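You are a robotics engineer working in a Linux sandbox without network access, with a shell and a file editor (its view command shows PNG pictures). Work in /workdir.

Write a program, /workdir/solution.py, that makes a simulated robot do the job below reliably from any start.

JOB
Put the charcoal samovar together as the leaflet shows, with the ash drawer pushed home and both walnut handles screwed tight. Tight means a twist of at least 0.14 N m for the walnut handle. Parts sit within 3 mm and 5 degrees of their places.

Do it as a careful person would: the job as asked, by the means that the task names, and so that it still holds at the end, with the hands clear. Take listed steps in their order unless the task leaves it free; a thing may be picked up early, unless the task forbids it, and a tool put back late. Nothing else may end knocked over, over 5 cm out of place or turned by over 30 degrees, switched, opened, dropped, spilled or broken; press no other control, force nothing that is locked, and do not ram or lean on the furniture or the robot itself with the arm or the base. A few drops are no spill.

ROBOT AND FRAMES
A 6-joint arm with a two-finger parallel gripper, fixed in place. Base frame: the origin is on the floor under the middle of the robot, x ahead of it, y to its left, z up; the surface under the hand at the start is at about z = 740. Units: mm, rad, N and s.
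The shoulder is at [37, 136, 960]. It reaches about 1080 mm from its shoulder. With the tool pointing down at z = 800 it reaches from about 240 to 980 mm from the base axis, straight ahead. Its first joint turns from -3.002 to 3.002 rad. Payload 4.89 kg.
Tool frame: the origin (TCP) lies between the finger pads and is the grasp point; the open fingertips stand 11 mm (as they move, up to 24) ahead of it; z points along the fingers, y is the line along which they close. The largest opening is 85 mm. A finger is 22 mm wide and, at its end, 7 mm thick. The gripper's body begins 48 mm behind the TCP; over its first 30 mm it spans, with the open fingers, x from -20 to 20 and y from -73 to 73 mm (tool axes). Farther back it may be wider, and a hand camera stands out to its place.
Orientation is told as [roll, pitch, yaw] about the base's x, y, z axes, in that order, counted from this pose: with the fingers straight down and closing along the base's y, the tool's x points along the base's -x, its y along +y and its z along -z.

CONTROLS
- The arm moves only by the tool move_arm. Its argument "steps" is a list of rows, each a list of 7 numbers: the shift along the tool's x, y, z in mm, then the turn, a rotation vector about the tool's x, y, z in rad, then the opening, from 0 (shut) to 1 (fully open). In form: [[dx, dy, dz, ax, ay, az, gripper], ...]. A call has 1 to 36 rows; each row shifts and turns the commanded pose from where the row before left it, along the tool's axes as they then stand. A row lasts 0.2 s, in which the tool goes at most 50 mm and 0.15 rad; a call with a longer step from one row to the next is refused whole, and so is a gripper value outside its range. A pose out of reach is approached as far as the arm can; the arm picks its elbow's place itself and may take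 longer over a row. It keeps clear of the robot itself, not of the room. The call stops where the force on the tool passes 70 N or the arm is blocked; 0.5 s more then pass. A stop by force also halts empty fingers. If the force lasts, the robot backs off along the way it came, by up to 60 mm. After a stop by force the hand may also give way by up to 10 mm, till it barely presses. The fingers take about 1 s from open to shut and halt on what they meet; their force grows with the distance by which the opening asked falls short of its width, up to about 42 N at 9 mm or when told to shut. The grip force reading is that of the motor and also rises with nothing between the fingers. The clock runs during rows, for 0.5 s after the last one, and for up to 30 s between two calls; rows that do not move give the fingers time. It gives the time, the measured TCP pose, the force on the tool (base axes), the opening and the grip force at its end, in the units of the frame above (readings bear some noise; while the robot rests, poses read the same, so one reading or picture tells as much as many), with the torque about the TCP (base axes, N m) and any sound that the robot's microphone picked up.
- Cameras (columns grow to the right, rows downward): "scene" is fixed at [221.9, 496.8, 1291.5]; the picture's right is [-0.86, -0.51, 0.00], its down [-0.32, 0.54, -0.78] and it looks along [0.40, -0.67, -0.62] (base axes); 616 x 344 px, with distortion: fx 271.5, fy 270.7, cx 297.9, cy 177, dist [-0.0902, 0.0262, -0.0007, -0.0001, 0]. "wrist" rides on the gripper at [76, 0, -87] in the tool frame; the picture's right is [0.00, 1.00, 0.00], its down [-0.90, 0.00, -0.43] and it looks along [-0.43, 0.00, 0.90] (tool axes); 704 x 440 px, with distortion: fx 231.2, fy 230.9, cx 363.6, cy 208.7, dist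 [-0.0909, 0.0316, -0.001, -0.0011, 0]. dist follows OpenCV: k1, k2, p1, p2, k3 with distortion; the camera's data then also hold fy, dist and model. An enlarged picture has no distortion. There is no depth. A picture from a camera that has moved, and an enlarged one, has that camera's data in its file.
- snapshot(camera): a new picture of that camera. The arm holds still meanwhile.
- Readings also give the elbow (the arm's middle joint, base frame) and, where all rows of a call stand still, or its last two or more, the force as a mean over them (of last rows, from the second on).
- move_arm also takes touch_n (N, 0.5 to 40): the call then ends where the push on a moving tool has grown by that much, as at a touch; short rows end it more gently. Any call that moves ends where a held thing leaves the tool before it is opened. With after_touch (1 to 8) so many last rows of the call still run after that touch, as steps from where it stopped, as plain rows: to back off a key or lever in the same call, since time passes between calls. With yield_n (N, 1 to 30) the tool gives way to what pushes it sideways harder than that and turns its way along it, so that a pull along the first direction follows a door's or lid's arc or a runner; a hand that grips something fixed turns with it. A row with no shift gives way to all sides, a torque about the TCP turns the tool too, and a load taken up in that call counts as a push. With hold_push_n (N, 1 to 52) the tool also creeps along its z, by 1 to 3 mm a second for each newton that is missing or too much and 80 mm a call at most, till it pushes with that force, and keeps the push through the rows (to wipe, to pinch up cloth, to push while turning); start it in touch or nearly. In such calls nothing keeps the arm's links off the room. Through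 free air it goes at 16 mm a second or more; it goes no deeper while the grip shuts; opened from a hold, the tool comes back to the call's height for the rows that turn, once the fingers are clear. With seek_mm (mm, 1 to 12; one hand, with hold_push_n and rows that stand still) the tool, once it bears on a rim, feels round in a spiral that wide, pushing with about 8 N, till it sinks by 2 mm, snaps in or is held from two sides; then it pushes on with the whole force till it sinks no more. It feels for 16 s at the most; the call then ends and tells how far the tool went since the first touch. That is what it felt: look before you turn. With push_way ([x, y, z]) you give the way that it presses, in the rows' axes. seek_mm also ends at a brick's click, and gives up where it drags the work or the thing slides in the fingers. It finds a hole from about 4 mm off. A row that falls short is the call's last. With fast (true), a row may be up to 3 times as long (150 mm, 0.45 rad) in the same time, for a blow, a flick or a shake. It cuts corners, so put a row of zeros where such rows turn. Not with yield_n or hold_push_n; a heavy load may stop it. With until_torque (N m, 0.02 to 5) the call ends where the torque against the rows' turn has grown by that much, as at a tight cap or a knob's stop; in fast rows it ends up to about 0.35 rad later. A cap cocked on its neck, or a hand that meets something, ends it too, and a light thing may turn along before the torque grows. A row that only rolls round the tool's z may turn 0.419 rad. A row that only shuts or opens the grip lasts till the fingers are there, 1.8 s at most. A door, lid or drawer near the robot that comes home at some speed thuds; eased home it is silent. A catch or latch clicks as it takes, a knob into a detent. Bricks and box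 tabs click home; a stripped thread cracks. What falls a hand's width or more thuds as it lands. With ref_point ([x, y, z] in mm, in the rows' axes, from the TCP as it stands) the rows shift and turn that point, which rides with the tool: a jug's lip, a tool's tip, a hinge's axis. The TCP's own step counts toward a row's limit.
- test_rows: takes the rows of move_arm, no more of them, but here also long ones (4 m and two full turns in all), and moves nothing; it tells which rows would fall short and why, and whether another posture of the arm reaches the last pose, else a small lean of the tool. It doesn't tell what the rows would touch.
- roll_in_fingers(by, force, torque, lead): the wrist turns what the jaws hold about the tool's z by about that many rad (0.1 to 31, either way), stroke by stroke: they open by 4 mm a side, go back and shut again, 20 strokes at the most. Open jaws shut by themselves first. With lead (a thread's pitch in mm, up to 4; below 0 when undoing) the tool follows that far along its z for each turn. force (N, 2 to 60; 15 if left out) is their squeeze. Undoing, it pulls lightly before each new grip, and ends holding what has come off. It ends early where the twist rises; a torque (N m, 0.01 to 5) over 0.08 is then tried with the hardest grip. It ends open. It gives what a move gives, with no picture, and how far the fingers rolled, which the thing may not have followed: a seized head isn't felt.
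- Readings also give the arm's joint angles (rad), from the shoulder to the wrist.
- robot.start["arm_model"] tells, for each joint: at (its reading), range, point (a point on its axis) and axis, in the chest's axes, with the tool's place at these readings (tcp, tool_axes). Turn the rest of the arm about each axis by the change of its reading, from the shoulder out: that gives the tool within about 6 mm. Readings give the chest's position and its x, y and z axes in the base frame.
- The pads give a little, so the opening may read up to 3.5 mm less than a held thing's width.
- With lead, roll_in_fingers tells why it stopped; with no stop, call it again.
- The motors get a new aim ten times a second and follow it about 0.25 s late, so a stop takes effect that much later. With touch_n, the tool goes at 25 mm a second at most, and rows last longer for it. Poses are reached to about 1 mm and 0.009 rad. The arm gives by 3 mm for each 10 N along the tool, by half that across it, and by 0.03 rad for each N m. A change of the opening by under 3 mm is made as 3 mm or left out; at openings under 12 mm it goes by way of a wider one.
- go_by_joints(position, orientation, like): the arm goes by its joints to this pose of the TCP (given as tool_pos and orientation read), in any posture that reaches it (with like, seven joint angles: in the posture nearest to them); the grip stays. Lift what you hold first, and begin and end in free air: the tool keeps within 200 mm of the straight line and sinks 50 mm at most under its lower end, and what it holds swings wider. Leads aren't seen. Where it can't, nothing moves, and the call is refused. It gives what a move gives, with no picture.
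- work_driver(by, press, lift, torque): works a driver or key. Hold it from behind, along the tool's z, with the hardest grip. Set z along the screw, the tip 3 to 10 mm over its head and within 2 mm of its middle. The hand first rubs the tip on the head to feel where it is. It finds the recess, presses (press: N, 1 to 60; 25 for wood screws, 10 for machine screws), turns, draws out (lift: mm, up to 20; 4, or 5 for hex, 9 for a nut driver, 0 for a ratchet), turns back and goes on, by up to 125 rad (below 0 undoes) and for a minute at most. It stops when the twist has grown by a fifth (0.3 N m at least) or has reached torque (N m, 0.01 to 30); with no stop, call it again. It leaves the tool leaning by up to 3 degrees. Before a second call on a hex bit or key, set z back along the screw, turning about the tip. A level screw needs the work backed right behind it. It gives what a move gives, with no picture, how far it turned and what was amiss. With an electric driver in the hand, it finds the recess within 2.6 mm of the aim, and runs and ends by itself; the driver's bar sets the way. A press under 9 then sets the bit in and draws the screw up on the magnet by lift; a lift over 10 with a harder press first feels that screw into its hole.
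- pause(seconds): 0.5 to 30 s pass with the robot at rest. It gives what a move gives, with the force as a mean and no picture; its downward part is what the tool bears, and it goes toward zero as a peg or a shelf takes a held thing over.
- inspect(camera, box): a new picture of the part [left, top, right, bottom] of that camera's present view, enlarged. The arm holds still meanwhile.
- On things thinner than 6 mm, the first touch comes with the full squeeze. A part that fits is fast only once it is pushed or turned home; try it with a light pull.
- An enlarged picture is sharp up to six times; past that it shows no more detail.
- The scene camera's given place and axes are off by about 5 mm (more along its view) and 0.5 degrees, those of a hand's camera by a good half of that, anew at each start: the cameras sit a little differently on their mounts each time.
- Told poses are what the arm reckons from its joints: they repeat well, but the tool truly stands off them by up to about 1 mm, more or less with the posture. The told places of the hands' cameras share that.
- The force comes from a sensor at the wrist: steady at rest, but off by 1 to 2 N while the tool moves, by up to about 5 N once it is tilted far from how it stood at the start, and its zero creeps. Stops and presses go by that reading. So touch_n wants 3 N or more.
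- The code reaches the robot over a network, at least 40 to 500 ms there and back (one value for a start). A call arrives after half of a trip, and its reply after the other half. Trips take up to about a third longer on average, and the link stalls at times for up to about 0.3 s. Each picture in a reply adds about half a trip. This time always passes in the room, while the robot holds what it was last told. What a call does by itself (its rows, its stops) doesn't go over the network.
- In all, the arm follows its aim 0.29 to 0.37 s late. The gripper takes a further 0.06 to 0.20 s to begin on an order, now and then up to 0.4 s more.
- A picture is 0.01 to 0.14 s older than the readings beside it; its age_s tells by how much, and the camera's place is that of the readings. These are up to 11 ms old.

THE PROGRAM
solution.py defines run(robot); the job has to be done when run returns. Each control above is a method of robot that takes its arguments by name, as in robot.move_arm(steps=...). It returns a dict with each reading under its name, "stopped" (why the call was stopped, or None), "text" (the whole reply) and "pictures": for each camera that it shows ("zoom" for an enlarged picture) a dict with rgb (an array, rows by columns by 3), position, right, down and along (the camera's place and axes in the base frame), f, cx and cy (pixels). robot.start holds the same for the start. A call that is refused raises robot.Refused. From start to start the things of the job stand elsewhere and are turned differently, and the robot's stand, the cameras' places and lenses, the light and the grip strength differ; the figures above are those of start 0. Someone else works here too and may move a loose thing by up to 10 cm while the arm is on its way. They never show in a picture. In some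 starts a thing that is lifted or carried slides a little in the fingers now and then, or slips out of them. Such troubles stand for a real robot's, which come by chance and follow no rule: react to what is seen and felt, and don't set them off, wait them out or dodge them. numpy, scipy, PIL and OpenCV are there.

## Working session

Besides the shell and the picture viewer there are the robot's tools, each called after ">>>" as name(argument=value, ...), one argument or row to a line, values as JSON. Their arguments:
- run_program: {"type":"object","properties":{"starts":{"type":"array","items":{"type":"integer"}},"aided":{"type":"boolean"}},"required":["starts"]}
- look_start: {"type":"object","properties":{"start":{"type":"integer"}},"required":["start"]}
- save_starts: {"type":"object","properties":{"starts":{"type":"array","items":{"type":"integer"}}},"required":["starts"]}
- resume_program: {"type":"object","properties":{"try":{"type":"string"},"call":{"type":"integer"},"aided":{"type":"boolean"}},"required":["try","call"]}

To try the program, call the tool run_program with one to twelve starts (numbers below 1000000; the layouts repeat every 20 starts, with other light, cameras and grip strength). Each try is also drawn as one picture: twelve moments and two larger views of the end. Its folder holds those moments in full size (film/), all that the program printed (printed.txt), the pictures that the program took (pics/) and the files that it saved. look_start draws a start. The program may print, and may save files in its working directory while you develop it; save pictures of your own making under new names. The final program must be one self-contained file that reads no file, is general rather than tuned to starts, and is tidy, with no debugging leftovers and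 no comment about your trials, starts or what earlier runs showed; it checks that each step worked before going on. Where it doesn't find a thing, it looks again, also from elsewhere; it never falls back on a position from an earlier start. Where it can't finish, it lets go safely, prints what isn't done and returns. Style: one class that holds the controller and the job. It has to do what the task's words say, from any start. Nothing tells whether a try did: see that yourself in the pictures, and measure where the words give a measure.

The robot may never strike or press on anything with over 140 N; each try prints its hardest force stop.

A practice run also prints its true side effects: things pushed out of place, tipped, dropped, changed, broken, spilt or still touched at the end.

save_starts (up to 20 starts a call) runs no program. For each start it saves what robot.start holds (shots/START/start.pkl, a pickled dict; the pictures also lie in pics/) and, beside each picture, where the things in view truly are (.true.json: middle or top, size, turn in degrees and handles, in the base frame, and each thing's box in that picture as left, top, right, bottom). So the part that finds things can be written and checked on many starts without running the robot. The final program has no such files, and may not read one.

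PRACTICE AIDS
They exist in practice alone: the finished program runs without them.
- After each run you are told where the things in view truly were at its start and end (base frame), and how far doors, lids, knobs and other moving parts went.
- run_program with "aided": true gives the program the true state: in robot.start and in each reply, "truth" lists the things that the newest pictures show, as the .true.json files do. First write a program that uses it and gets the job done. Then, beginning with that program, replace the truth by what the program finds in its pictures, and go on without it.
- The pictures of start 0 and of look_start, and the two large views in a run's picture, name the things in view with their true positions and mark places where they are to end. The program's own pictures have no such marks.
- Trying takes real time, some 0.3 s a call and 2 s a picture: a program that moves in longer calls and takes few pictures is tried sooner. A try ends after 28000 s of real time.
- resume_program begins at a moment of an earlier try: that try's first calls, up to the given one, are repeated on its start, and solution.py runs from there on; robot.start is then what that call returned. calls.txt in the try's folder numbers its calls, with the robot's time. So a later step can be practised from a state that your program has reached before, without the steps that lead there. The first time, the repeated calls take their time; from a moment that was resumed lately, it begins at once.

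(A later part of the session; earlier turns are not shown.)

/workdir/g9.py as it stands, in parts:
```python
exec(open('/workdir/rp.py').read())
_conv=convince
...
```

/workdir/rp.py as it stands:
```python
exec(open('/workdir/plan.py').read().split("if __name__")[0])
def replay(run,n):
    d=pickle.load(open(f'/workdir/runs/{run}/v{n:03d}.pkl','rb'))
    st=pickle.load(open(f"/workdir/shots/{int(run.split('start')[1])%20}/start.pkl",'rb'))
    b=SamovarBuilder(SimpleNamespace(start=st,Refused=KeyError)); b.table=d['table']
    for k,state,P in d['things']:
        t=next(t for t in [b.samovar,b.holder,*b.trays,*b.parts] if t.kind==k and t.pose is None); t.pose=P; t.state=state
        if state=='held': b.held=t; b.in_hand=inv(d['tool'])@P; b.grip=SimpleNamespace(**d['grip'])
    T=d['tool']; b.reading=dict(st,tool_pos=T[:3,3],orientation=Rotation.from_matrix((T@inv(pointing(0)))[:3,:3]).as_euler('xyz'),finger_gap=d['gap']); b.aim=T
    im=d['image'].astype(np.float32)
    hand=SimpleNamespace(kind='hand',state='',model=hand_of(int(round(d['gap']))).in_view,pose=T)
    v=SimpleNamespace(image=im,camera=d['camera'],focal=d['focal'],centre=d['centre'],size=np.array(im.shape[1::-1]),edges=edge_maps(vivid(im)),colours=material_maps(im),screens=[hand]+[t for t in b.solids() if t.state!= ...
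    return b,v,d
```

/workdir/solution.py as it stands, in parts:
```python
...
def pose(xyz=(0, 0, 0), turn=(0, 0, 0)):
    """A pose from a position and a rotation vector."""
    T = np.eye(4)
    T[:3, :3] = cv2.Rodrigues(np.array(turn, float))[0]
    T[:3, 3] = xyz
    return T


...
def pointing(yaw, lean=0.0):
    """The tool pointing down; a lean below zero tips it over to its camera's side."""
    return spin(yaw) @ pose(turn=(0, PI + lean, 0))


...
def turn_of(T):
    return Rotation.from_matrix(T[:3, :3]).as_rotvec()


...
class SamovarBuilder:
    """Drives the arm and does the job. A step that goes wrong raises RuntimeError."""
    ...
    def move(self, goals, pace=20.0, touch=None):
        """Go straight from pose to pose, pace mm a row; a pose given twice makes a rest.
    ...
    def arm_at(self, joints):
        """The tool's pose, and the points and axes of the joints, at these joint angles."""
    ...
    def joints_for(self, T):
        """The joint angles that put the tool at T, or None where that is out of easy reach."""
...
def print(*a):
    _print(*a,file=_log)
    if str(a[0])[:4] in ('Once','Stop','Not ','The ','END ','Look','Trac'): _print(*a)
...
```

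>>> run_program(
  starts=[52,54,56,57,58,46,50,55,41,39,64,79],
)

```text
start 52: the program did not end by itself; ended at 235 s after 55 calls; force stops 0; side effects: urn bowl is still touched; picture: runs/020_start52/film.png
truly, at the start (base frame, mm): ash drawer middle [410.0, -402.0, 756.0], turned -91.0 degrees; drip bowl middle [393.0, 250.0, 758.0], turned -85.0 degrees; fire pipe middle [568.0, -481.0, 811.0], turned -91.0 degrees; tank lid middle [525.0, 224.0, 765.0], turned -85.0 degrees; pierced crown middle [570.0, -331.0, 761.0], turned -91.0 degrees; enamel teapot middle [417.0, 114.0, 778.0], turned -85.0 degrees; enamel teapot lid middle [551.0, 92.0, 759.0], turned -85.0 degrees; tap key middle [488.0, -489.0, 772.0], turned -91.0 degrees; walnut handle middle [492.0, -324.0, 766.0], turned 89.0 degrees; walnut handle middle [490.0, -399.0, 766.0], turned 89.0 degrees; slate fittings tray middle [490.0, -404.0, 752.0], turned -91.0 degrees
truly, at the end (base frame, mm): ash drawer middle [663.0, -150.0, 764.0], turned -135.0 degrees; drip bowl middle [517.0, -119.0, 833.0], turned 144.0 degrees; fire pipe middle [568.0, -481.0, 811.0], turned -91.0 degrees; tank lid middle [525.0, 224.0, 765.0], turned -85.0 degrees; pierced crown middle [570.0, -331.0, 761.0], turned -91.0 degrees; enamel teapot middle [417.0, 114.0, 778.0], turned -85.0 degrees; enamel teapot lid middle [551.0, 92.0, 759.0], turned -85.0 degrees; walnut handle middle [492.0, -324.0, 766.0], turned 89.0 degrees; walnut handle middle [490.0, -399.0, 766.0], turned 89.0 degrees; charcoal samovar middle [651.0, -120.0, 815.0], turned -90.0 degrees; slate fittings tray middle [490.0, -404.0, 752.0], turned -91.0 degrees; slate samovar tray middle [485.0, 172.0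, 747.0], turned -85.0 degrees

start 54: the program ran to its end; ended at 1171 s after 246 calls; force stops 0; side effects: none; picture: runs/020_start54/film.png
truly, at the start (base frame, mm): ash drawer middle [398.0, -257.0, 756.0], turned -89.0 degrees; drip bowl middle [408.0, 405.0, 758.0], turned -86.0 degrees; fire pipe middle [559.0, -331.0, 811.0], turned -89.0 degrees; tank lid middle [539.0, 378.0, 765.0], turned -86.0 degrees; pierced crown middle [555.0, -181.0, 761.0], turned -89.0 degrees; enamel teapot middle [432.0, 269.0, 778.0], turned -86.0 degrees; enamel teapot lid middle [566.0, 247.0, 759.0], turned -86.0 degrees; tap key middle [480.0, -342.0, 772.0], turned -89.0 degrees; walnut handle middle [477.0, -177.0, 766.0], turned 91.0 degrees; walnut handle middle [514.0, -257.0, 757.0], turned -123.0 degrees; slate fittings tray middle [478.0, -257.0, 752.0], turned -89.0 degrees; charcoal samovar middle [651.0, 30.0, 815.0], turned -90.0 degrees; orange napkin middle [769.0, -467.0, 758.0], its own corners [[777.0, -448.0, 741.0], [871.0, -493.0, 741.0], [681.0, -457.0, 780.0], [633.0, -453.0, 741.0]], 22% lying open; samovar leaflet middle [941.0, -230.0, 873.0], turned -89.0 degrees
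truly, at the end (base frame, mm): ash drawer middle [663.0, 1.0, 764.0], turned -135.0 degrees; drip bowl middle [567.0, 31.0, 766.0], turned -72.0 degrees; tank lid middle [693.0, 31.0, 905.0], turned -85.0 degrees; pierced crown middle [693.0, 30.0, 943.0], turned -91.0 degrees; enamel teapot middle [693.0, 30.0, 987.0], turned -90.0 degrees; enamel teapot lid middle [693.0, 30.0, 1030.0], turned -85.0 degrees; tap key middle [597.0, 31.0, 843.0], turned -90.0 degrees; walnut handle middle [693.0, -77.0, 880.0], turned 55.0 degrees; walnut handle middle [693.0, 139.0, 880.0], turned 153.0 degrees; charcoal samovar middle [651.0, 30.0, 815.0], turned -90.0 degrees; slate fittings tray middle [478.0, -257.0, 752.0], turned -89.0 degrees
Once more: the drip bowl is no longer there.
The samovar is put together.
END clock 1170.5 cpu 200.300662911

start 56: the program ran to its end; ended at 1006 s after 242 calls; force stops 0; side effects: none; picture: runs/020_start56/film.png
truly, at the start (base frame, mm): ash drawer middle [420.0, -259.0, 756.0], turned -90.0 degrees; drip bowl middle [426.0, 416.0, 758.0], turned -96.0 degrees; fire pipe middle [580.0, -335.0, 811.0], turned -90.0 degrees; tank lid middle [551.0, 366.0, 765.0], turned -96.0 degrees; pierced crown middle [578.0, -185.0, 761.0], turned -90.0 degrees; enamel teapot middle [425.0, 278.0, 778.0], turned -96.0 degrees; enamel teapot lid middle [553.0, 232.0, 759.0], turned -96.0 degrees; tap key middle [500.0, -345.0, 772.0], turned -90.0 degrees; walnut handle middle [500.0, -180.0, 766.0], turned 90.0 degrees; walnut handle middle [487.0, -229.0, 757.0], turned -70.0 degrees; slate fittings tray middle [500.0, -260.0, 752.0], turned -90.0 degrees; charcoal samovar middle [650.0, 30.0, 815.0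], turned -90.0 degrees
truly, at the end (base frame, mm): ash drawer middle [663.0, 1.0, 764.0], turned -135.0 degrees; drip bowl middle [566.0, 30.0, 766.0], turned -111.0 degrees; tank lid middle [693.0, 30.0, 905.0], turned -96.0 degrees; pierced crown middle [693.0, 30.0, 943.0], turned -89.0 degrees; enamel teapot middle [692.0, 29.0, 987.0], turned -90.0 degrees; enamel teapot lid middle [693.0, 30.0, 1030.0], turned -96.0 degrees; tap key middle [597.0, 30.0, 843.0], turned -90.0 degrees; walnut handle middle [693.0, -78.0, 880.0], turned 112.0 degrees; walnut handle middle [693.0, 138.0, 880.0], turned -50.0 degrees; charcoal samovar middle [651.0, 30.0, 815.0], turned -90.0 degrees; slate fittings tray middle [500.0, -260.0, 752.0], turned -90.0 degrees
The samovar is put together.
END clock 1005.6 cpu 186.984329412

start 57: the program ran to its end; ended at 1067 s after 229 calls; force stops 0; side effects: none; picture: runs/020_start57/film.png
truly, at the start (base frame, mm): ash drawer middle [570.0, -409.0, 756.0], turned -90.0 degrees; drip bowl middle [554.0, 257.0, 758.0], turned -92.0 degrees; fire pipe middle [730.0, -485.0, 811.0], turned -90.0 degrees; tank lid middle [682.0, 215.0, 765.0], turned -92.0 degrees; pierced crown middle [732.0, -406.0, 761.0], turned 73.0 degrees; enamel teapot middle [562.0, 119.0, 778.0], turned -92.0 degrees; enamel teapot lid middle [692.0, 81.0, 759.0], turned -92.0 degrees; tap key middle [650.0, -495.0, 772.0], turned -90.0 degrees; walnut handle middle [650.0, -330.0, 766.0], turned 90.0 degrees; walnut handle middle [650.0, -405.0, 766.0], turned 90.0 degrees; slate samovar tray middle [636.0, 168.0, 747.0], turned -92.0 degrees; charcoal samovar middle [801.0, -120.0, 815.0], turned -90.0 degrees
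truly, at the end (base frame, mm): ash drawer middle [814.0, -150.0, 764.0], turned -135.0 degrees; drip bowl middle [716.0, -120.0, 766.0], turned -107.0 degrees; tank lid middle [843.0, -120.0, 905.0], turned -96.0 degrees; pierced crown middle [843.0, -120.0, 943.0], turned 73.0 degrees; enamel teapot middle [843.0, -121.0, 987.0], turned -90.0 degrees; enamel teapot lid middle [843.0, -120.0, 1030.0], turned -92.0 degrees; tap key middle [747.0, -120.0, 843.0], turned -90.0 degrees; walnut handle middle [843.0, -228.0, 880.0], turned 138.0 degrees; walnut handle middle [843.0, -12.0, 880.0], turned 137.0 degrees; charcoal samovar middle [800.0, -120.0, 815.0], turned -90.0 degrees; slate fittings tray middle [650.0, -410.0, 752.0], turned -90.0 degrees
Once more: the ash drawer is no longer there.
The samovar is put together.
END clock 1066.3 cpu 205.380843691

start 58: the program ran to its end; ended at 1073 s after 258 calls; force stops 0; side effects: none; picture: runs/020_start58/film.png
truly, at the start (base frame, mm): ash drawer middle [470.0, -359.0, 756.0], turned -90.0 degrees; drip bowl middle [446.0, 301.0, 758.0], turned -90.0 degrees; fire pipe middle [630.0, -435.0, 811.0], turned -90.0 degrees; tank lid middle [575.0, 265.0, 765.0], turned -90.0 degrees; pierced crown middle [628.0, -285.0, 761.0], turned -90.0 degrees; enamel teapot middle [460.0, 164.0, 778.0], turned -90.0 degrees; enamel teapot lid middle [592.0, 132.0, 759.0], turned -90.0 degrees; tap key middle [550.0, -445.0, 772.0], turned -90.0 degrees; walnut handle middle [550.0, -280.0, 766.0], turned 90.0 degrees; walnut handle middle [575.0, -364.0, 757.0], turned 126.0 degrees; charcoal samovar middle [701.0, -70.0, 815.0], turned -90.0 degrees; slate fittings tray middle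 [550.0, -360.0, 752.0], turned -90.0 degrees
truly, at the end (base frame, mm): ash drawer middle [713.0, -100.0, 764.0], turned -135.0 degrees; drip bowl middle [616.0, -70.0, 766.0], turned -108.0 degrees; tank lid middle [743.0, -69.0, 905.0], turned -90.0 degrees; pierced crown middle [743.0, -70.0, 943.0], turned -88.0 degrees; enamel teapot middle [742.0, -70.0, 987.0], turned -90.0 degrees; enamel teapot lid middle [743.0, -70.0, 1030.0], turned -90.0 degrees; tap key middle [647.0, -70.0, 843.0], turned -90.0 degrees; walnut handle middle [743.0, -178.0, 880.0], turned 135.0 degrees; walnut handle middle [743.0, 38.0, 880.0], turned 62.0 degrees; charcoal samovar middle [701.0, -70.0, 815.0], turned -90.0 degrees; slate fittings tray middle [550.0, -360.0, 752.0], turned -90.0 degrees
The samovar is put together.
END clock 1072.1 cpu 201.680641452

start 46: the simulator could not run this start; take another

start 50: the program ran to its end; ended at 1213 s after 261 calls; force stops 0; side effects: none; picture: runs/020_start50/film.png
truly, at the start (base frame, mm): ash drawer middle [570.0, -359.0, 756.0], turned -90.0 degrees; drip bowl middle [545.0, 319.0, 758.0], turned -91.0 degrees; fire pipe middle [730.0, -435.0, 811.0], turned -90.0 degrees; tank lid middle [673.0, 279.0, 765.0], turned -91.0 degrees; pierced crown middle [728.0, -285.0, 761.0], turned -90.0 degrees; enamel teapot middle [555.0, 182.0, 778.0], turned -91.0 degrees; enamel teapot lid middle [686.0, 146.0, 759.0], turned -91.0 degrees; tap key middle [650.0, -445.0, 772.0], turned -90.0 degrees; walnut handle middle [650.0, -280.0, 766.0], turned 90.0 degrees; walnut handle middle [692.0, -381.0, 757.0], turned 110.0 degrees; slate fittings tray middle [650.0, -360.0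, 752.0], turned -90.0 degrees
truly, at the end (base frame, mm): ash drawer middle [814.0, -100.0, 764.0], turned -135.0 degrees; drip bowl middle [716.0, -70.0, 766.0], turned -107.0 degrees; tank lid middle [843.0, -69.0, 905.0], turned -91.0 degrees; pierced crown middle [844.0, -69.0, 943.0], turned -90.0 degrees; enamel teapot middle [843.0, -70.0, 987.0], turned -90.0 degrees; enamel teapot lid middle [843.0, -69.0, 1030.0], turned -91.0 degrees; tap key middle [747.0, -70.0, 843.0], turned -90.0 degrees; walnut handle middle [844.0, -177.0, 880.0], turned 134.0 degrees; walnut handle middle [843.0, 39.0, 880.0], turned 35.0 degrees; charcoal samovar middle [801.0, -70.0, 815.0], turned -90.0 degrees; slate fittings tray middle [650.0, -360.0, 752.0], turned -90.0 degrees
The samovar is put together.
END clock 1212.3 cpu 189.624251578

start 55: the program ran to its end; ended at 1286 s after 277 calls; force stops 0; side effects: none; picture: runs/020_start55/film.png
truly, at the start (base frame, mm): ash drawer middle [370.0, -459.0, 756.0], turned -90.0 degrees; drip bowl middle [369.0, 185.0, 758.0], turned -80.0 degrees; fire pipe middle [530.0, -535.0, 811.0], turned -90.0 degrees; tank lid middle [503.0, 172.0, 765.0], turned -80.0 degrees; pierced crown middle [529.0, -403.0, 761.0], turned 165.0 degrees; enamel teapot middle [407.0, 53.0, 778.0], turned -80.0 degrees; enamel teapot lid middle [542.0, 44.0, 759.0], turned -80.0 degrees; tap key middle [450.0, -545.0, 772.0], turned -90.0 degrees; walnut handle middle [450.0, -380.0, 766.0], turned 90.0 degrees; walnut handle middle [430.0, -429.0, 757.0], turned -142.0 degrees; slate fittings tray middle [450.0, -460.0, 752.0], turned -90.0 degrees
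truly, at the end (base frame, mm): ash drawer middle [614.0, -199.0, 764.0], turned -135.0 degrees; drip bowl middle [517.0, -170.0, 766.0], turned 129.0 degrees; tank lid middle [643.0, -170.0, 905.0], turned -78.0 degrees; pierced crown middle [643.0, -169.0, 943.0], turned 166.0 degrees; enamel teapot middle [643.0, -170.0, 987.0], turned -90.0 degrees; enamel teapot lid middle [643.0, -169.0, 1030.0], turned -80.0 degrees; tap key middle [547.0, -170.0, 843.0], turned -90.0 degrees; walnut handle middle [643.0, -278.0, 880.0], turned 23.0 degrees; walnut handle middle [643.0, -62.0, 880.0], turned -116.0 degrees; charcoal samovar middle [601.0, -170.0, 815.0], turned -90.0 degrees; slate fittings tray middle [450.0, -460.0, 752.0], turned -90.0 degrees
Once more: the arm fell short.
The samovar is put together.
END clock 1285.1 cpu 195.968140587

start 41: the program did not end by itself; ended at 185 s after 50 calls; force stops 0; side effects: urn bowl is still touched; picture: runs/020_start41/film.png
truly, at the start (base frame, mm): ash drawer middle [370.0, -259.0, 756.0], turned -90.0 degrees; drip bowl middle [360.0, 399.0, 758.0], turned -90.0 degrees; fire pipe middle [530.0, -335.0, 811.0], turned -90.0 degrees; tank lid middle [488.0, 362.0, 765.0], turned -90.0 degrees; pierced crown middle [528.0, -185.0, 761.0], turned -90.0 degrees; enamel teapot middle [372.0, 262.0, 778.0], turned -90.0 degrees; enamel teapot lid middle [504.0, 229.0, 759.0], turned -90.0 degrees; tap key middle [450.0, -345.0, 772.0], turned -90.0 degrees; walnut handle middle [450.0, -180.0, 766.0], turned 90.0 degrees; walnut handle middle [419.0, -250.0, 757.0], turned -168.0 degrees; slate fittings tray middle [450.0, -260.0, 752.0], turned -90.0 degrees
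truly, at the end (base frame, mm): ash drawer middle [613.0, 1.0, 764.0], turned -135.0 degrees; drip bowl middle [360.0, 399.0, 758.0], turned -90.0 degrees; fire pipe middle [530.0, -335.0, 811.0], turned -90.0 degrees; tank lid middle [488.0, 362.0, 765.0], turned -90.0 degrees; pierced crown middle [528.0, -185.0, 761.0], turned -90.0 degrees; enamel teapot middle [372.0, 262.0, 778.0], turned -90.0 degrees; enamel teapot lid middle [504.0, 229.0, 759.0], turned -90.0 degrees; walnut handle middle [450.0, -180.0, 766.0], turned 90.0 degrees; walnut handle middle [420.0, -253.0, 757.0], turned -78.0 degrees; slate samovar tray middle [444.0, 314.0, 747.0], turned -90.0 degrees; yellow t-shirt middle [734.0, 534.0, 775.0], its own corners (two of the hem, then the upper outer ends) [[755.0, 445.0, 754.0], [769.0, 529.0, 742.0], [806.0, 604.0, 741.0], [644.0, 495.0, 744.0]], the middle of its top edge [693.0, 620.0, 744.0], 22% lying open

start 39: the program ran to its end; ended at 1038 s after 249 calls; force stops 0; side effects: none; picture: runs/020_start39/film.png
truly, at the start (base frame, mm): ash drawer middle [526.0, -300.0, 756.0], turned -96.0 degrees; drip bowl middle [519.0, 344.0, 758.0], turned -87.0 degrees; fire pipe middle [678.0, -391.0, 811.0], turned -96.0 degrees; tank lid middle [649.0, 313.0, 765.0], turned -87.0 degrees; pierced crown middle [696.0, -308.0, 761.0], turned -100.0 degrees; enamel teapot middle [538.0, 207.0, 778.0], turned -87.0 degrees; enamel teapot lid middle [671.0, 181.0, 759.0], turned -87.0 degrees; tap key middle [597.0, -393.0, 772.0], turned -96.0 degrees; walnut handle middle [613.0, -229.0, 766.0], turned 84.0 degrees; walnut handle middle [589.0, -325.0, 757.0], turned -179.0 degrees; slate fittings tray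 middle [606.0, -308.0, 752.0], turned -96.0 degrees; charcoal samovar middle [751.0, -20.0, 815.0], turned -90.0 degrees
truly, at the end (base frame, mm): ash drawer middle [763.0, -50.0, 764.0], turned -135.0 degrees; drip bowl middle [666.0, -20.0, 766.0], turned -104.0 degrees; tank lid middle [793.0, -19.0, 905.0], turned -87.0 degrees; pierced crown middle [792.0, -20.0, 943.0], turned -98.0 degrees; enamel teapot middle [793.0, -20.0, 987.0], turned -89.0 degrees; enamel teapot lid middle [794.0, -20.0, 1030.0], turned -81.0 degrees; tap key middle [696.0, -20.0, 843.0], turned -90.0 degrees; walnut handle middle [793.0, -128.0, 880.0], turned 138.0 degrees; walnut handle middle [793.0, 88.0, 880.0], turned -103.0 degrees; charcoal samovar middle [750.0, -20.0, 815.0], turned -90.0 degrees; slate fittings tray middle [606.0, -308.0, 752.0], turned -96.0 degrees
The samovar is put together.
END clock 1037.8 cpu 196.851178072

start 64: the simulator could not run this start; take another

start 79: the simulator could not run this start; take another
```

```bash
cd /workdir; df -h . /tmp; free -g; du -sh runs; ls runs | grep ^020; for s in 52 41; do echo == $s; cat runs/020_start$s/printed.txt | tail -20; tail -8 runs/020_start$s/log.txt | cut -c1-260; tail -4 runs/020_start$s/calls.txt; ls -la --time-style=full-iso runs/020_start$s | tail -8; done
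```

```text
Filesystem      Size  Used Avail Use% Mounted on
/dev/vda        252G  8.4G   73G  11% /
/dev/vda        252G  8.4G   73G  11% /
               total        used        free      shared  buff/cache   available
Mem:               3           0           2           0           0           3
Swap:              0           0           0
6.9G	runs
020_start39
020_start41
020_start46
020_start50
020_start52
020_start54
020_start55
020_start56
020_start57
020_start58
020_start64
020_start79
== 52
      cpu 10.9 | tray:l s0.58 e0.88 c0.75  | p bowl:l s1.00 e0.86 c0.91  | nk lid:l s0.74 e0.84 c0.91  | teapot:l s0.97 e0.75 c0.80  | ot lid:l s0.26 e0.90 c0.77 
   #49 t184 move_arm n27  [423.0, 223.0, 925.3] [0.004, -0.628, 2.353] F[2.5, -0.3, 2.1] gap 77.9   
   #50 t191 move_arm n23 {'touch_n': 8} [422.9, 222.8, 816.2] [0.006, -0.628, 2.353] F[2.5, 0.1, 2.3] gap 77.9   
   #51 picture 18 f=699
      cpu 14.3 | p bowl:l s1.00 e0.86 c0.92  | teapot:l s0.11 e0.74 c0.99 
   #52 t223 move_arm n4  [414.0, 229.5, 804.1] [-0.007, -0.63, 2.36] F[2.7, -0.4, 1.9] gap 77.9   
   #53 t226 move_arm n9 {'touch_n': 6} [399.9, 244.9, 776.2] [0.004, -0.629, 2.344] F[3.4, -0.4, 2.3] gap 77.9   
   #54 t228 move_arm n2  [400.0, 244.8, 776.1] [0.002, -0.629, 2.346] F[2.4, -0.2, 5.4] gap 53.3   
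52 222.6 s move_arm
53 226.2 s move_arm
54 228.1 s move_arm
55 235.0 s move_arm
-rw-r--r--  1 agent agent 1874188 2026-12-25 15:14:52.656075755 +0000 v011.pkl
-rw-r--r--  1 agent agent 1874188 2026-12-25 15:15:37.749802204 +0000 v012.pkl
-rw-r--r--  1 agent agent 1874632 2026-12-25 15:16:33.380310948 +0000 v013.pkl
-rw-r--r--  1 agent agent 1874630 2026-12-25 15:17:06.456461067 +0000 v014.pkl
-rw-r--r--  1 agent agent 1874630 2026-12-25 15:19:22.164085606 +0000 v015.pkl
-rw-r--r--  1 agent agent 1874630 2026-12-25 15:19:31.860805870 +0000 v016.pkl
-rw-r--r--  1 agent agent 1874634 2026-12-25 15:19:47.800086543 +0000 v017.pkl
-rw-r--r--  1 agent agent 1874634 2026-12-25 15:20:53.540088945 +0000 v018.pkl
== 41
      cpu 11.3 | tray:l s0.68 e0.85 c0.68  | p bowl:l s1.00 e0.90 c0.96  | nk lid:l s0.74 e0.87 c0.90  | teapot:l s0.98 e0.80 c0.87  | ot lid:l s0.57 e0.91 c0.81 
   #45 t173 move_arm n10  [330.9, 390.9, 926.6] [-0.002, -0.464, 0.267] F[-0.5, 0.1, -0.6] gap 78.5   
   #46 t178 move_arm n22 {'touch_n': 8} [331.0, 391.0, 823.2] [0.003, -0.473, 0.272] F[-0.9, -0.3, -0.4] gap 78.5   
   #47 picture 16 f=709
      cpu 0.1 | tray:l s0.46 e0.65 c0.58  | p bowl:l s1.00 e0.85 c0.86  | nk lid:l s0.69 e0.67 c0.64 
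   #48 t180 move_arm n4  [337.1, 392.3, 809.1] [0.003, -0.473, 0.264] F[-0.8, -0.2, -0.5] gap 78.5   
   #49 t182 move_arm n8 {'touch_n': 6} [353.4, 397.6, 778.7] [0.003, -0.473, 0.264] F[-0.9, -0.3, -0.3] gap 78.5   
   #50 t185 move_arm n2  [353.3, 397.6, 778.7] [-0.002, -0.472, 0.269] F[-0.6, -0.4, -0.1] gap 53.6   
47 178.3 s inspect
48 180.1 s move_arm
49 182.5 s move_arm
50 184.6 s move_arm
-rw-r--r--  1 agent agent 1873120 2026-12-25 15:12:05.437785929 +0000 v009.pkl
-rw-r--r--  1 agent agent 1873120 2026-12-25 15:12:14.276069967 +0000 v010.pkl
-rw-r--r--  1 agent agent 1874194 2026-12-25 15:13:56.339711609 +0000 v011.pkl
-rw-r--r--  1 agent agent 1874194 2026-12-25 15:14:34.735807740 +0000 v012.pkl
-rw-r--r--  1 agent agent 1874638 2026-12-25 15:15:31.842108546 +0000 v013.pkl
-rw-r--r--  1 agent agent 1874636 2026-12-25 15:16:06.672478060 +0000 v014.pkl
-rw-r--r--  1 agent agent 1874640 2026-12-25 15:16:18.616363818 +0000 v015.pkl
-rw-r--r--  1 agent agent 1874640 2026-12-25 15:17:07.244986400 +0000 v016.pkl
```

```bash
cd /workdir && sed -n 100,150p runs/020_start55/log.txt | cut -c1-250; ls runs/020_start55 | head -5; ls runs/020_start55/pics | head -3; sed -n 74,79p runs/020_start55/calls.txt
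```

```text
   #68 t344 move_arm n25  [344.2, 186.9, 936.9] [0.0, -0.302, 0.0] F[-0.1, 0.7, 0.2] gap 85.3   
   #69 picture 19 f=482
PICK drip bowl [368.9, 185.5, 743.4] tilt 0.00 cost 0.36 open 78 [-0.24 -0.11 -0.46] -> [-0.   -0.   -0.47]
      cpu 5.9 | tray:l s0.69 e0.81 c0.70  | p bowl:l s1.00 e0.87 c0.95  | nk lid:l s0.73 e0.85 c0.89  | teapot:l s0.99 e0.77 c0.82 
   #70 t355 move_arm n10  [340.7, 192.6, 926.3] [0.002, -0.471, -0.243] F[0.1, -0.3, 2.0] gap 78.4   
   #71 t361 move_arm n23 {'touch_n': 8} [340.7, 192.4, 819.8] [-0.005, -0.473, -0.234] F[0.3, -0.7, 0.8] gap 78.4   
   #72 picture 20 f=695
      cpu 0.1 | tray:l s0.51 e0.66 c0.57  | p bowl:l s1.00 e0.83 c0.90  | nk lid:l s0.87 e0.69 c0.65  | ot lid:l s0.52 e0.76 c0.75 
   #73 t364 move_arm n4  [348.0, 190.4, 806.3] [-0.005, -0.471, -0.234] F[0.0, 0.4, 1.2] gap 78.4   
   #74 t367 move_arm n8 {'touch_n': 6} [364.0, 187.2, 775.6] [0.005, -0.471, -0.239] F[0.2, -0.5, 1.2] gap 78.4   
   #75 t370 move_arm n2  [363.8, 187.1, 775.5] [0.005, -0.471, -0.244] F[1.0, -0.6, 4.1] gap 54.5   
   #76 t374 move_arm n30  [381.2, 122.0, 862.4] [0.002, -0.471, -0.197] F[-0.1, 0.2, -0.2] gap 54.5   
Once more: the arm fell short.
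   #77 t376 move_arm n4 {'touch_n': 15} [381.6, 121.7, 872.8] [0.002, -0.471, -0.197] F[-0.1, -0.2, 0.4] gap 54.5   
   #78 t380 move_arm n11  [363.5, 186.5, 835.2] [0.009, -0.469, -0.202] F[0.5, -0.7, 0.9] gap 54.5   
   #79 t382 move_arm n7 {'touch_n': 8} [363.9, 186.6, 805.9] [0.009, -0.469, -0.202] F[0.1, -0.2, 0.3] gap 54.5   
   #80 t386 move_arm n10 {'touch_n': 4} [364.2, 186.6, 775.6] [0.009, -0.471, -0.202] F[-0.1, 0.1, 0.7] gap 54.5  stopped in row 10: the force on the tool changed by as much as was ask 
   #81 t388 move_arm n2  [364.2, 186.6, 775.7] [0.009, -0.471, -0.201] F[0.3, -0.1, 0.8] gap 78.0   
   #82 t390 move_arm n9  [349.3, 189.3, 805.7] [0.009, -0.471, -0.202] F[-0.9, -0.4, 0.5] gap 78.0   
   #83 t394 move_arm n12  [346.2, 185.6, 938.0] [0.002, -0.304, -0.002] F[0.0, 0.6, 0.6] gap 85.3   
   #84 picture 21 f=483
      cpu 0.3 | tray:l s0.69 e0.82 c0.72  | p bowl:l s1.00 e0.86 c0.95  | nk lid:l s0.73 e0.85 c0.90  | teapot:l s0.99 e0.78 c0.79 
   #85 t400 move_arm n14  [352.9, 169.3, 937.9] [0.003, -0.297, 0.799] F[1.2, 1.4, 0.5] gap 85.3   
   #86 picture 22 f=483
PICK drip bowl [369.3, 186.0, 743.4] tilt 0.00 cost 1.09 open 78 [2.68 0.21 0.42] -> [-0.   -0.   -0.47]
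      cpu 12.3 | tray:l s0.56 e0.88 c0.62  | p bowl:l s1.00 e0.86 c0.90  | nk lid:l s0.99 e0.85 c0.78  | teapot:l s0.71 e0.77 c0.88 
   #87 t420 move_arm n23  [395.3, 173.3, 925.6] [0.002, -0.471, 2.674] F[1.3, 1.3, -1.3] gap 78.0   
   #88 t455 move_arm n23 {'touch_n': 8} [395.4, 173.7, 819.4] [0.002, -0.473, 2.684] F[1.8, 1.3, -1.4] gap 78.0   
   #89 picture 23 f=727
      cpu 0.1 | tray:l s0.24 e0.84 c0.63  | p bowl:l s1.00 e0.82 c0.92 
   #90 t459 move_arm n4  [388.6, 175.8, 806.5] [0.001, -0.471, 2.676] F[1.2, 1.1, -1.9] gap 78.0   
   #91 t462 move_arm n9 {'touch_n': 6} [374.2, 183.9, 774.5] [0.002, -0.473, 2.676] F[1.1, 1.0, -1.9] gap 78.0   
   #92 t465 move_arm n2  [374.3, 183.7, 774.8] [-0.003, -0.475, 2.683] F[1.2, 1.2, -1.1] gap 55.6   
   #93 t473 move_arm n31  [459.6, -169.3, 808.9] [-0.003, -0.477, 0.007] F[-0.5, 1.0, -0.6] gap 55.6   
   #94 t475 move_arm n4 {'touch_n': 8} [460.7, -169.3, 797.0] [-0.004, -0.477, -0.002] F[-0.2, 0.3, 0.7] gap 55.6   
   #95 t478 move_arm n11 {'touch_n': 8} [510.5, -169.3, 795.4] [-0.003, -0.468, -0.002] F[-0.4, -0.1, -0.4] gap 55.6   
   #96 picture 24 f=487
      in hand shift [0.3, 0.4, 0.1] turn [ 0.001 -0.005 -0.001]
      samovar True [0.0, 0.0, 0.0] 0.0
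      cpu 0.1 | drawer:s s0.16 e0.70 c0.87  | p bowl:h s1.00 e0.73 c0.79 
   #97 t481 move_arm n2 {'touch_n': 8} [510.5, -170.5, 793.2] [-0.003, -0.468, -0.002] F[-0.6, 0.3, 0.4] gap 55.6   
   #98 t483 move_arm n7 {'touch_n': 5} [511.3, -170.2, 786.4] [-0.003, -0.468, -0.003] F[0.8, 0.9, 1.6] gap 55.6  stopped in row 5: the force on the tool changed by as much as was aske 
   #99 t485 move_arm n2  [511.2, -170.3, 786.6] [-0.003, -0.468, -0.002] F[0.3, 0.1, 0.9] gap 55.6   
   #100 t487 move_arm n4 {'touch_n': 10} [511.8, -170.3, 783.0] [-0.003, -0.473, -0.002] F[0.5, 0.0, 1.9] gap 55.6  stopped in row 4: the force on the tool changed by as much as was aske 
      push_home True off seat [1.3, -0.5, -0.2]
   #101 t489 move_arm n2  [511.8, -170.3, 783.1] [-0.005, -0.473, -0.002] F[0.0, -0.4, 1.1] gap 78.4   
   #102 t492 move_arm n9  [489.0, -169.7, 826.7] [-0.003, -0.473, -0.002] F[-0.4, 0.6, 0.9] gap 78.4   
   #103 picture 25 f=411
      samovar True [0.0, 0.0, 0.0] 0.0
SEATED True drip bowl off [1.0, -0.6, -0.4] [0.005 0.003 0.   ]
      cpu 0.2 | amovar:l s0.47 e0.74 c0.79  | drawer:s s0.47 e0.68 c0.84  | p bowl:s s0.99 e0.76 c0.89 
calls.txt
film
film.png
log.txt
o001.jpg
000_scene.json
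000_scene.png
000_wrist.json
74 367.3 s move_arm
75 370.2 s move_arm
76 373.5 s move_arm
77 376.3 s move_arm
78 379.8 s move_arm
79 382.4 s move_arm
```

```bash
cd /workdir && cat > k4.py <<'EOF'
exec(open('/workdir/rp.py').read())
b,v,d=replay('020_start55',20)
print(b.links['range'])
for t in np.linspace(0,1,11):
    p=np.array([363.8,187.1,862])*(1-t)+t*np.array([459.6,-169.3,862]); T=pose(p)@pointing(-0.24*(1-t),-0.47)
    j=b.joints_for(T); print(p.round(), None if j is None else (j.round(2), b.arm_at(j)[1][[3,4,5]].round().tolist()))
EOF
python k4.py
cat src/*.py > solution.py; cat >> solution.py <<'EOF'


def run(robot):
    b=SamovarBuilder(robot)
    A=pose((363.8,187.1,930))@pointing(-0.24,-0.47)
    b.move([A],pace=30); print(b.reading['joint angles'])
    for z in (800,830,862,900,930,980):
      for lean in (-0.47,-0.63,-0.8):
        way=[b.tool,pose((363.8,187.1,z))@pointing(-0.24,lean)]+[pose(np.array([363.8,187.1,z])*(1-t)+t*np.array([459.6,-169.3,z]))@pointing(-0.24*(1-t),lean) for t in np.linspace(0.1,1,10)]
        rows=[np.r_[T[:3,3],turn_of(T),1].tolist() for T in inv(way[:-1])@way[1:]]
        r=robot.test_rows(steps=rows); print(z,lean,r['text'][:500])
    b.move([pose((363.8,187.1,862))@pointing(-0.24,-0.47)],pace=30)
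    b.move([pose((459.6,-169.3,862))@pointing(0,-0.47)],pace=18); print(b.reading['text'])
EOF
```

```text
[[-2.96706  2.96706]
 [-1.65806  1.95477]
 [ 0.       0.     ]
 [ 0.03491  2.86234]
 [-1.15192  4.76475]
 [-2.96706  2.96706]
 [-3.05433  3.05433]]
[364. 187. 862.] (array([ 0.34, -0.04, -0.  ,  2.7 ,  3.06,  1.82,  0.53]), [[41.0, 1.0, 1385.0], [213.0, 62.0, 1038.0], [170.0, 182.0, 1038.0]])
[373. 151. 862.] (array([ 0.19, -0.08,  0.  ,  2.75,  3.11,  1.75,  0.36]), [[24.0, 0.0, 1383.0], [200.0, 33.0, 1035.0], [176.0, 158.0, 1035.0]])
[383. 116. 862.] None
[393.  80. 862.] None
[402.  45. 862.] None
[412.   9. 862.] None
[421. -27. 862.] None
[431. -62. 862.] (array([-0.73, -0.13, -0.  ,  2.76,  3.01,  1.29, -0.6 ]), [[24.0, 41.0, 1381.0], [167.0, -87.0, 1040.0], [252.0, 8.0, 1040.0]])
[440. -98. 862.] (array([-0.82, -0.08, -0.  ,  2.71,  2.97,  1.25, -0.71]), [[41.0, 30.0, 1383.0], [174.0, -111.0, 1043.0], [266.0, -24.0, 1043.0]])
[ 450. -134.  862.] (array([-0.89, -0.03, -0.  ,  2.65,  2.93,  1.22, -0.8 ]), [[57.0, 15.0, 1385.0], [182.0, -138.0, 1046.0], [280.0, -57.0, 1046.0]])
[ 460. -169.  862.] (array([-0.94,  0.02, -0.  ,  2.58,  2.89,  1.2 , -0.88]), [[72.0, -4.0, 1385.0], [191.0, -167.0, 1049.0], [293.0, -92.0, 1049.0]])
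```

>>> run_program(
  starts=[15],
  aided=true,
)

```text
start 15: the program ran to its end; ended at 11 s after 21 calls; force stops 0; side effects: none; picture: runs/021_start15/film.png
truly, at the start (base frame, mm): ash drawer middle [370.0, -459.0, 756.0], turned -90.0 degrees; drip bowl middle [369.0, 185.0, 758.0], turned -80.0 degrees; fire pipe middle [530.0, -535.0, 811.0], turned -90.0 degrees; tank lid middle [503.0, 172.0, 765.0], turned -80.0 degrees; pierced crown middle [529.0, -403.0, 761.0], turned 165.0 degrees; enamel teapot middle [407.0, 53.0, 778.0], turned -80.0 degrees; enamel teapot lid middle [542.0, 44.0, 759.0], turned -80.0 degrees; tap key middle [450.0, -545.0, 772.0], turned -90.0 degrees; walnut handle middle [450.0, -380.0, 766.0], turned 90.0 degrees; walnut handle middle [430.0, -429.0, 757.0], turned -142.0 degrees; charcoal samovar middle [601.0, -170.0, 815.0], turned -90.0 degrees; slate samovar tray middle [468.0, 117.0, 747.0], turned -80.0 degrees; slate fittings tray middle [450.0, -460.0, 752.0], turned -90.0 degrees
truly, at the end (base frame, mm): ash drawer middle [370.0, -459.0, 756.0], turned -90.0 degrees; drip bowl middle [369.0, 185.0, 758.0], turned -80.0 degrees; fire pipe middle [530.0, -535.0, 811.0], turned -90.0 degrees; tank lid middle [503.0, 172.0, 765.0], turned -80.0 degrees; pierced crown middle [529.0, -403.0, 761.0], turned 165.0 degrees; enamel teapot middle [407.0, 53.0, 778.0], turned -80.0 degrees; enamel teapot lid middle [542.0, 44.0, 759.0], turned -80.0 degrees; tap key middle [450.0, -545.0, 772.0], turned -90.0 degrees; walnut handle middle [450.0, -380.0, 766.0], turned 90.0 degrees; walnut handle middle [430.0, -429.0, 757.0], turned -142.0 degrees; slate samovar tray middle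 [468.0, 117.0, 747.0], turned -80.0 degrees; charcoal samovar middle [601.0, -170.0, 815.0], turned -90.0 degrees; yellow t-shirt middle [735.0, 334.0, 775.0], its own corners (two of the hem, then the upper outer ends) [[755.0, 245.0, 754.0], [769.0, 329.0, 742.0], [806.0, 404.0, 741.0], [645.0, 295.0, 744.0]], the middle of its top edge [693.0, 420.0, 744.0], 22% lying open
(row 2: the arm would meet the robot's body; short by 31.0 mm and 0.017 rad; another posture of the arm reaches the last pose)
830 -0.8 would fall short: row 2, 3, 4, 5, 6, 7, 8, 9, 10, 11 (row 2: the arm would meet the robot's body; short by 31.0 mm and 0.017 rad; another posture of the arm reaches the last pose)
862 -0.47 would fall short: row 3, 4, 5, 6, 7, 8, 9, 10, 11 (row 3: the arm would meet the robot's body; short by 5.0 mm and 0.0 rad; another posture of the arm reaches the last pose)
862 -0.63 would fall short: row 2, 3, 4, 5, 6, 7, 8, 9, 10, 11 (row 2: the arm would meet the robot's body; short by 23.0 mm and 0.017 rad; another posture of the arm reaches the last pose)
862 -0.8 would fall short: row 2, 3, 4, 5, 6, 7, 8, 9, 10, 11 (row 2: the arm would meet the robot's body; short by 35.0 mm and 0.017 rad; another posture of the arm reaches the last pose)
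900 -0.47 every row is in reach
900 -0.63 would fall short: row 3, 4, 5, 6, 7, 8, 9, 10, 11 (row 3: the arm would meet the robot's body; short by 32.0 mm and 0.017 rad; another posture of the arm reaches the last pose)
900 -0.8 would fall short: row 2, 3, 4, 5, 6, 7, 8, 9, 10, 11 (row 2: the arm would meet the robot's body; short by 31.0 mm and 0.017 rad; another posture of the arm reaches the last pose)
930 -0.47 every row is in reach
930 -0.63 would fall short: row 4, 5, 6, 7, 8, 9, 10, 11 (row 4: the arm would meet the robot's body; short by 32.0 mm and 0.017 rad; another posture of the arm reaches the last pose)
930 -0.8 would fall short: row 2, 3, 4, 5, 6, 7, 8, 9, 10, 11 (row 2: the arm would meet the robot's body; short by 16.0 mm and 0.017 rad; another posture of the arm reaches the last pose)
980 -0.47 every row is in reach
980 -0.63 every row is in reach
980 -0.8 would fall short: row 4, 5, 6, 7, 8, 9, 10, 11 (row 4: the arm would meet the robot's body; short by 39.0 mm and 0.017 rad; another posture of the arm reaches the last pose)
clock: 10.8
tool_pos: [381.9, 119.8, 862.1]
orientation: [-0.003, -0.473, -0.197]
contact_force: [-0.6, 0.3, 0.3]
wrist_torque: [-0.02, 0.01, -0.01]
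finger_gap: 85.2
finger_force: 0.0
joint angles: [0.037, -0.117, 0.0, 2.784, 3.129, 1.679, 0.209]
elbow: [10.0, 4.9, 1382.0]
out of reach, approached as far as the arm can: row 5 (row 5: the arm would meet the robot's body; short by 16.0 mm and 0.017 rad)
joints allow a turn about the tool's z of: [0.0, -3.142]
chest position: [0.0, -0.0, 960.0]
chest axes: [[1.0, 0.0, 0.0], [0.0, 1.0, 0.0], [0.0, 0.0, 1.0]]
```

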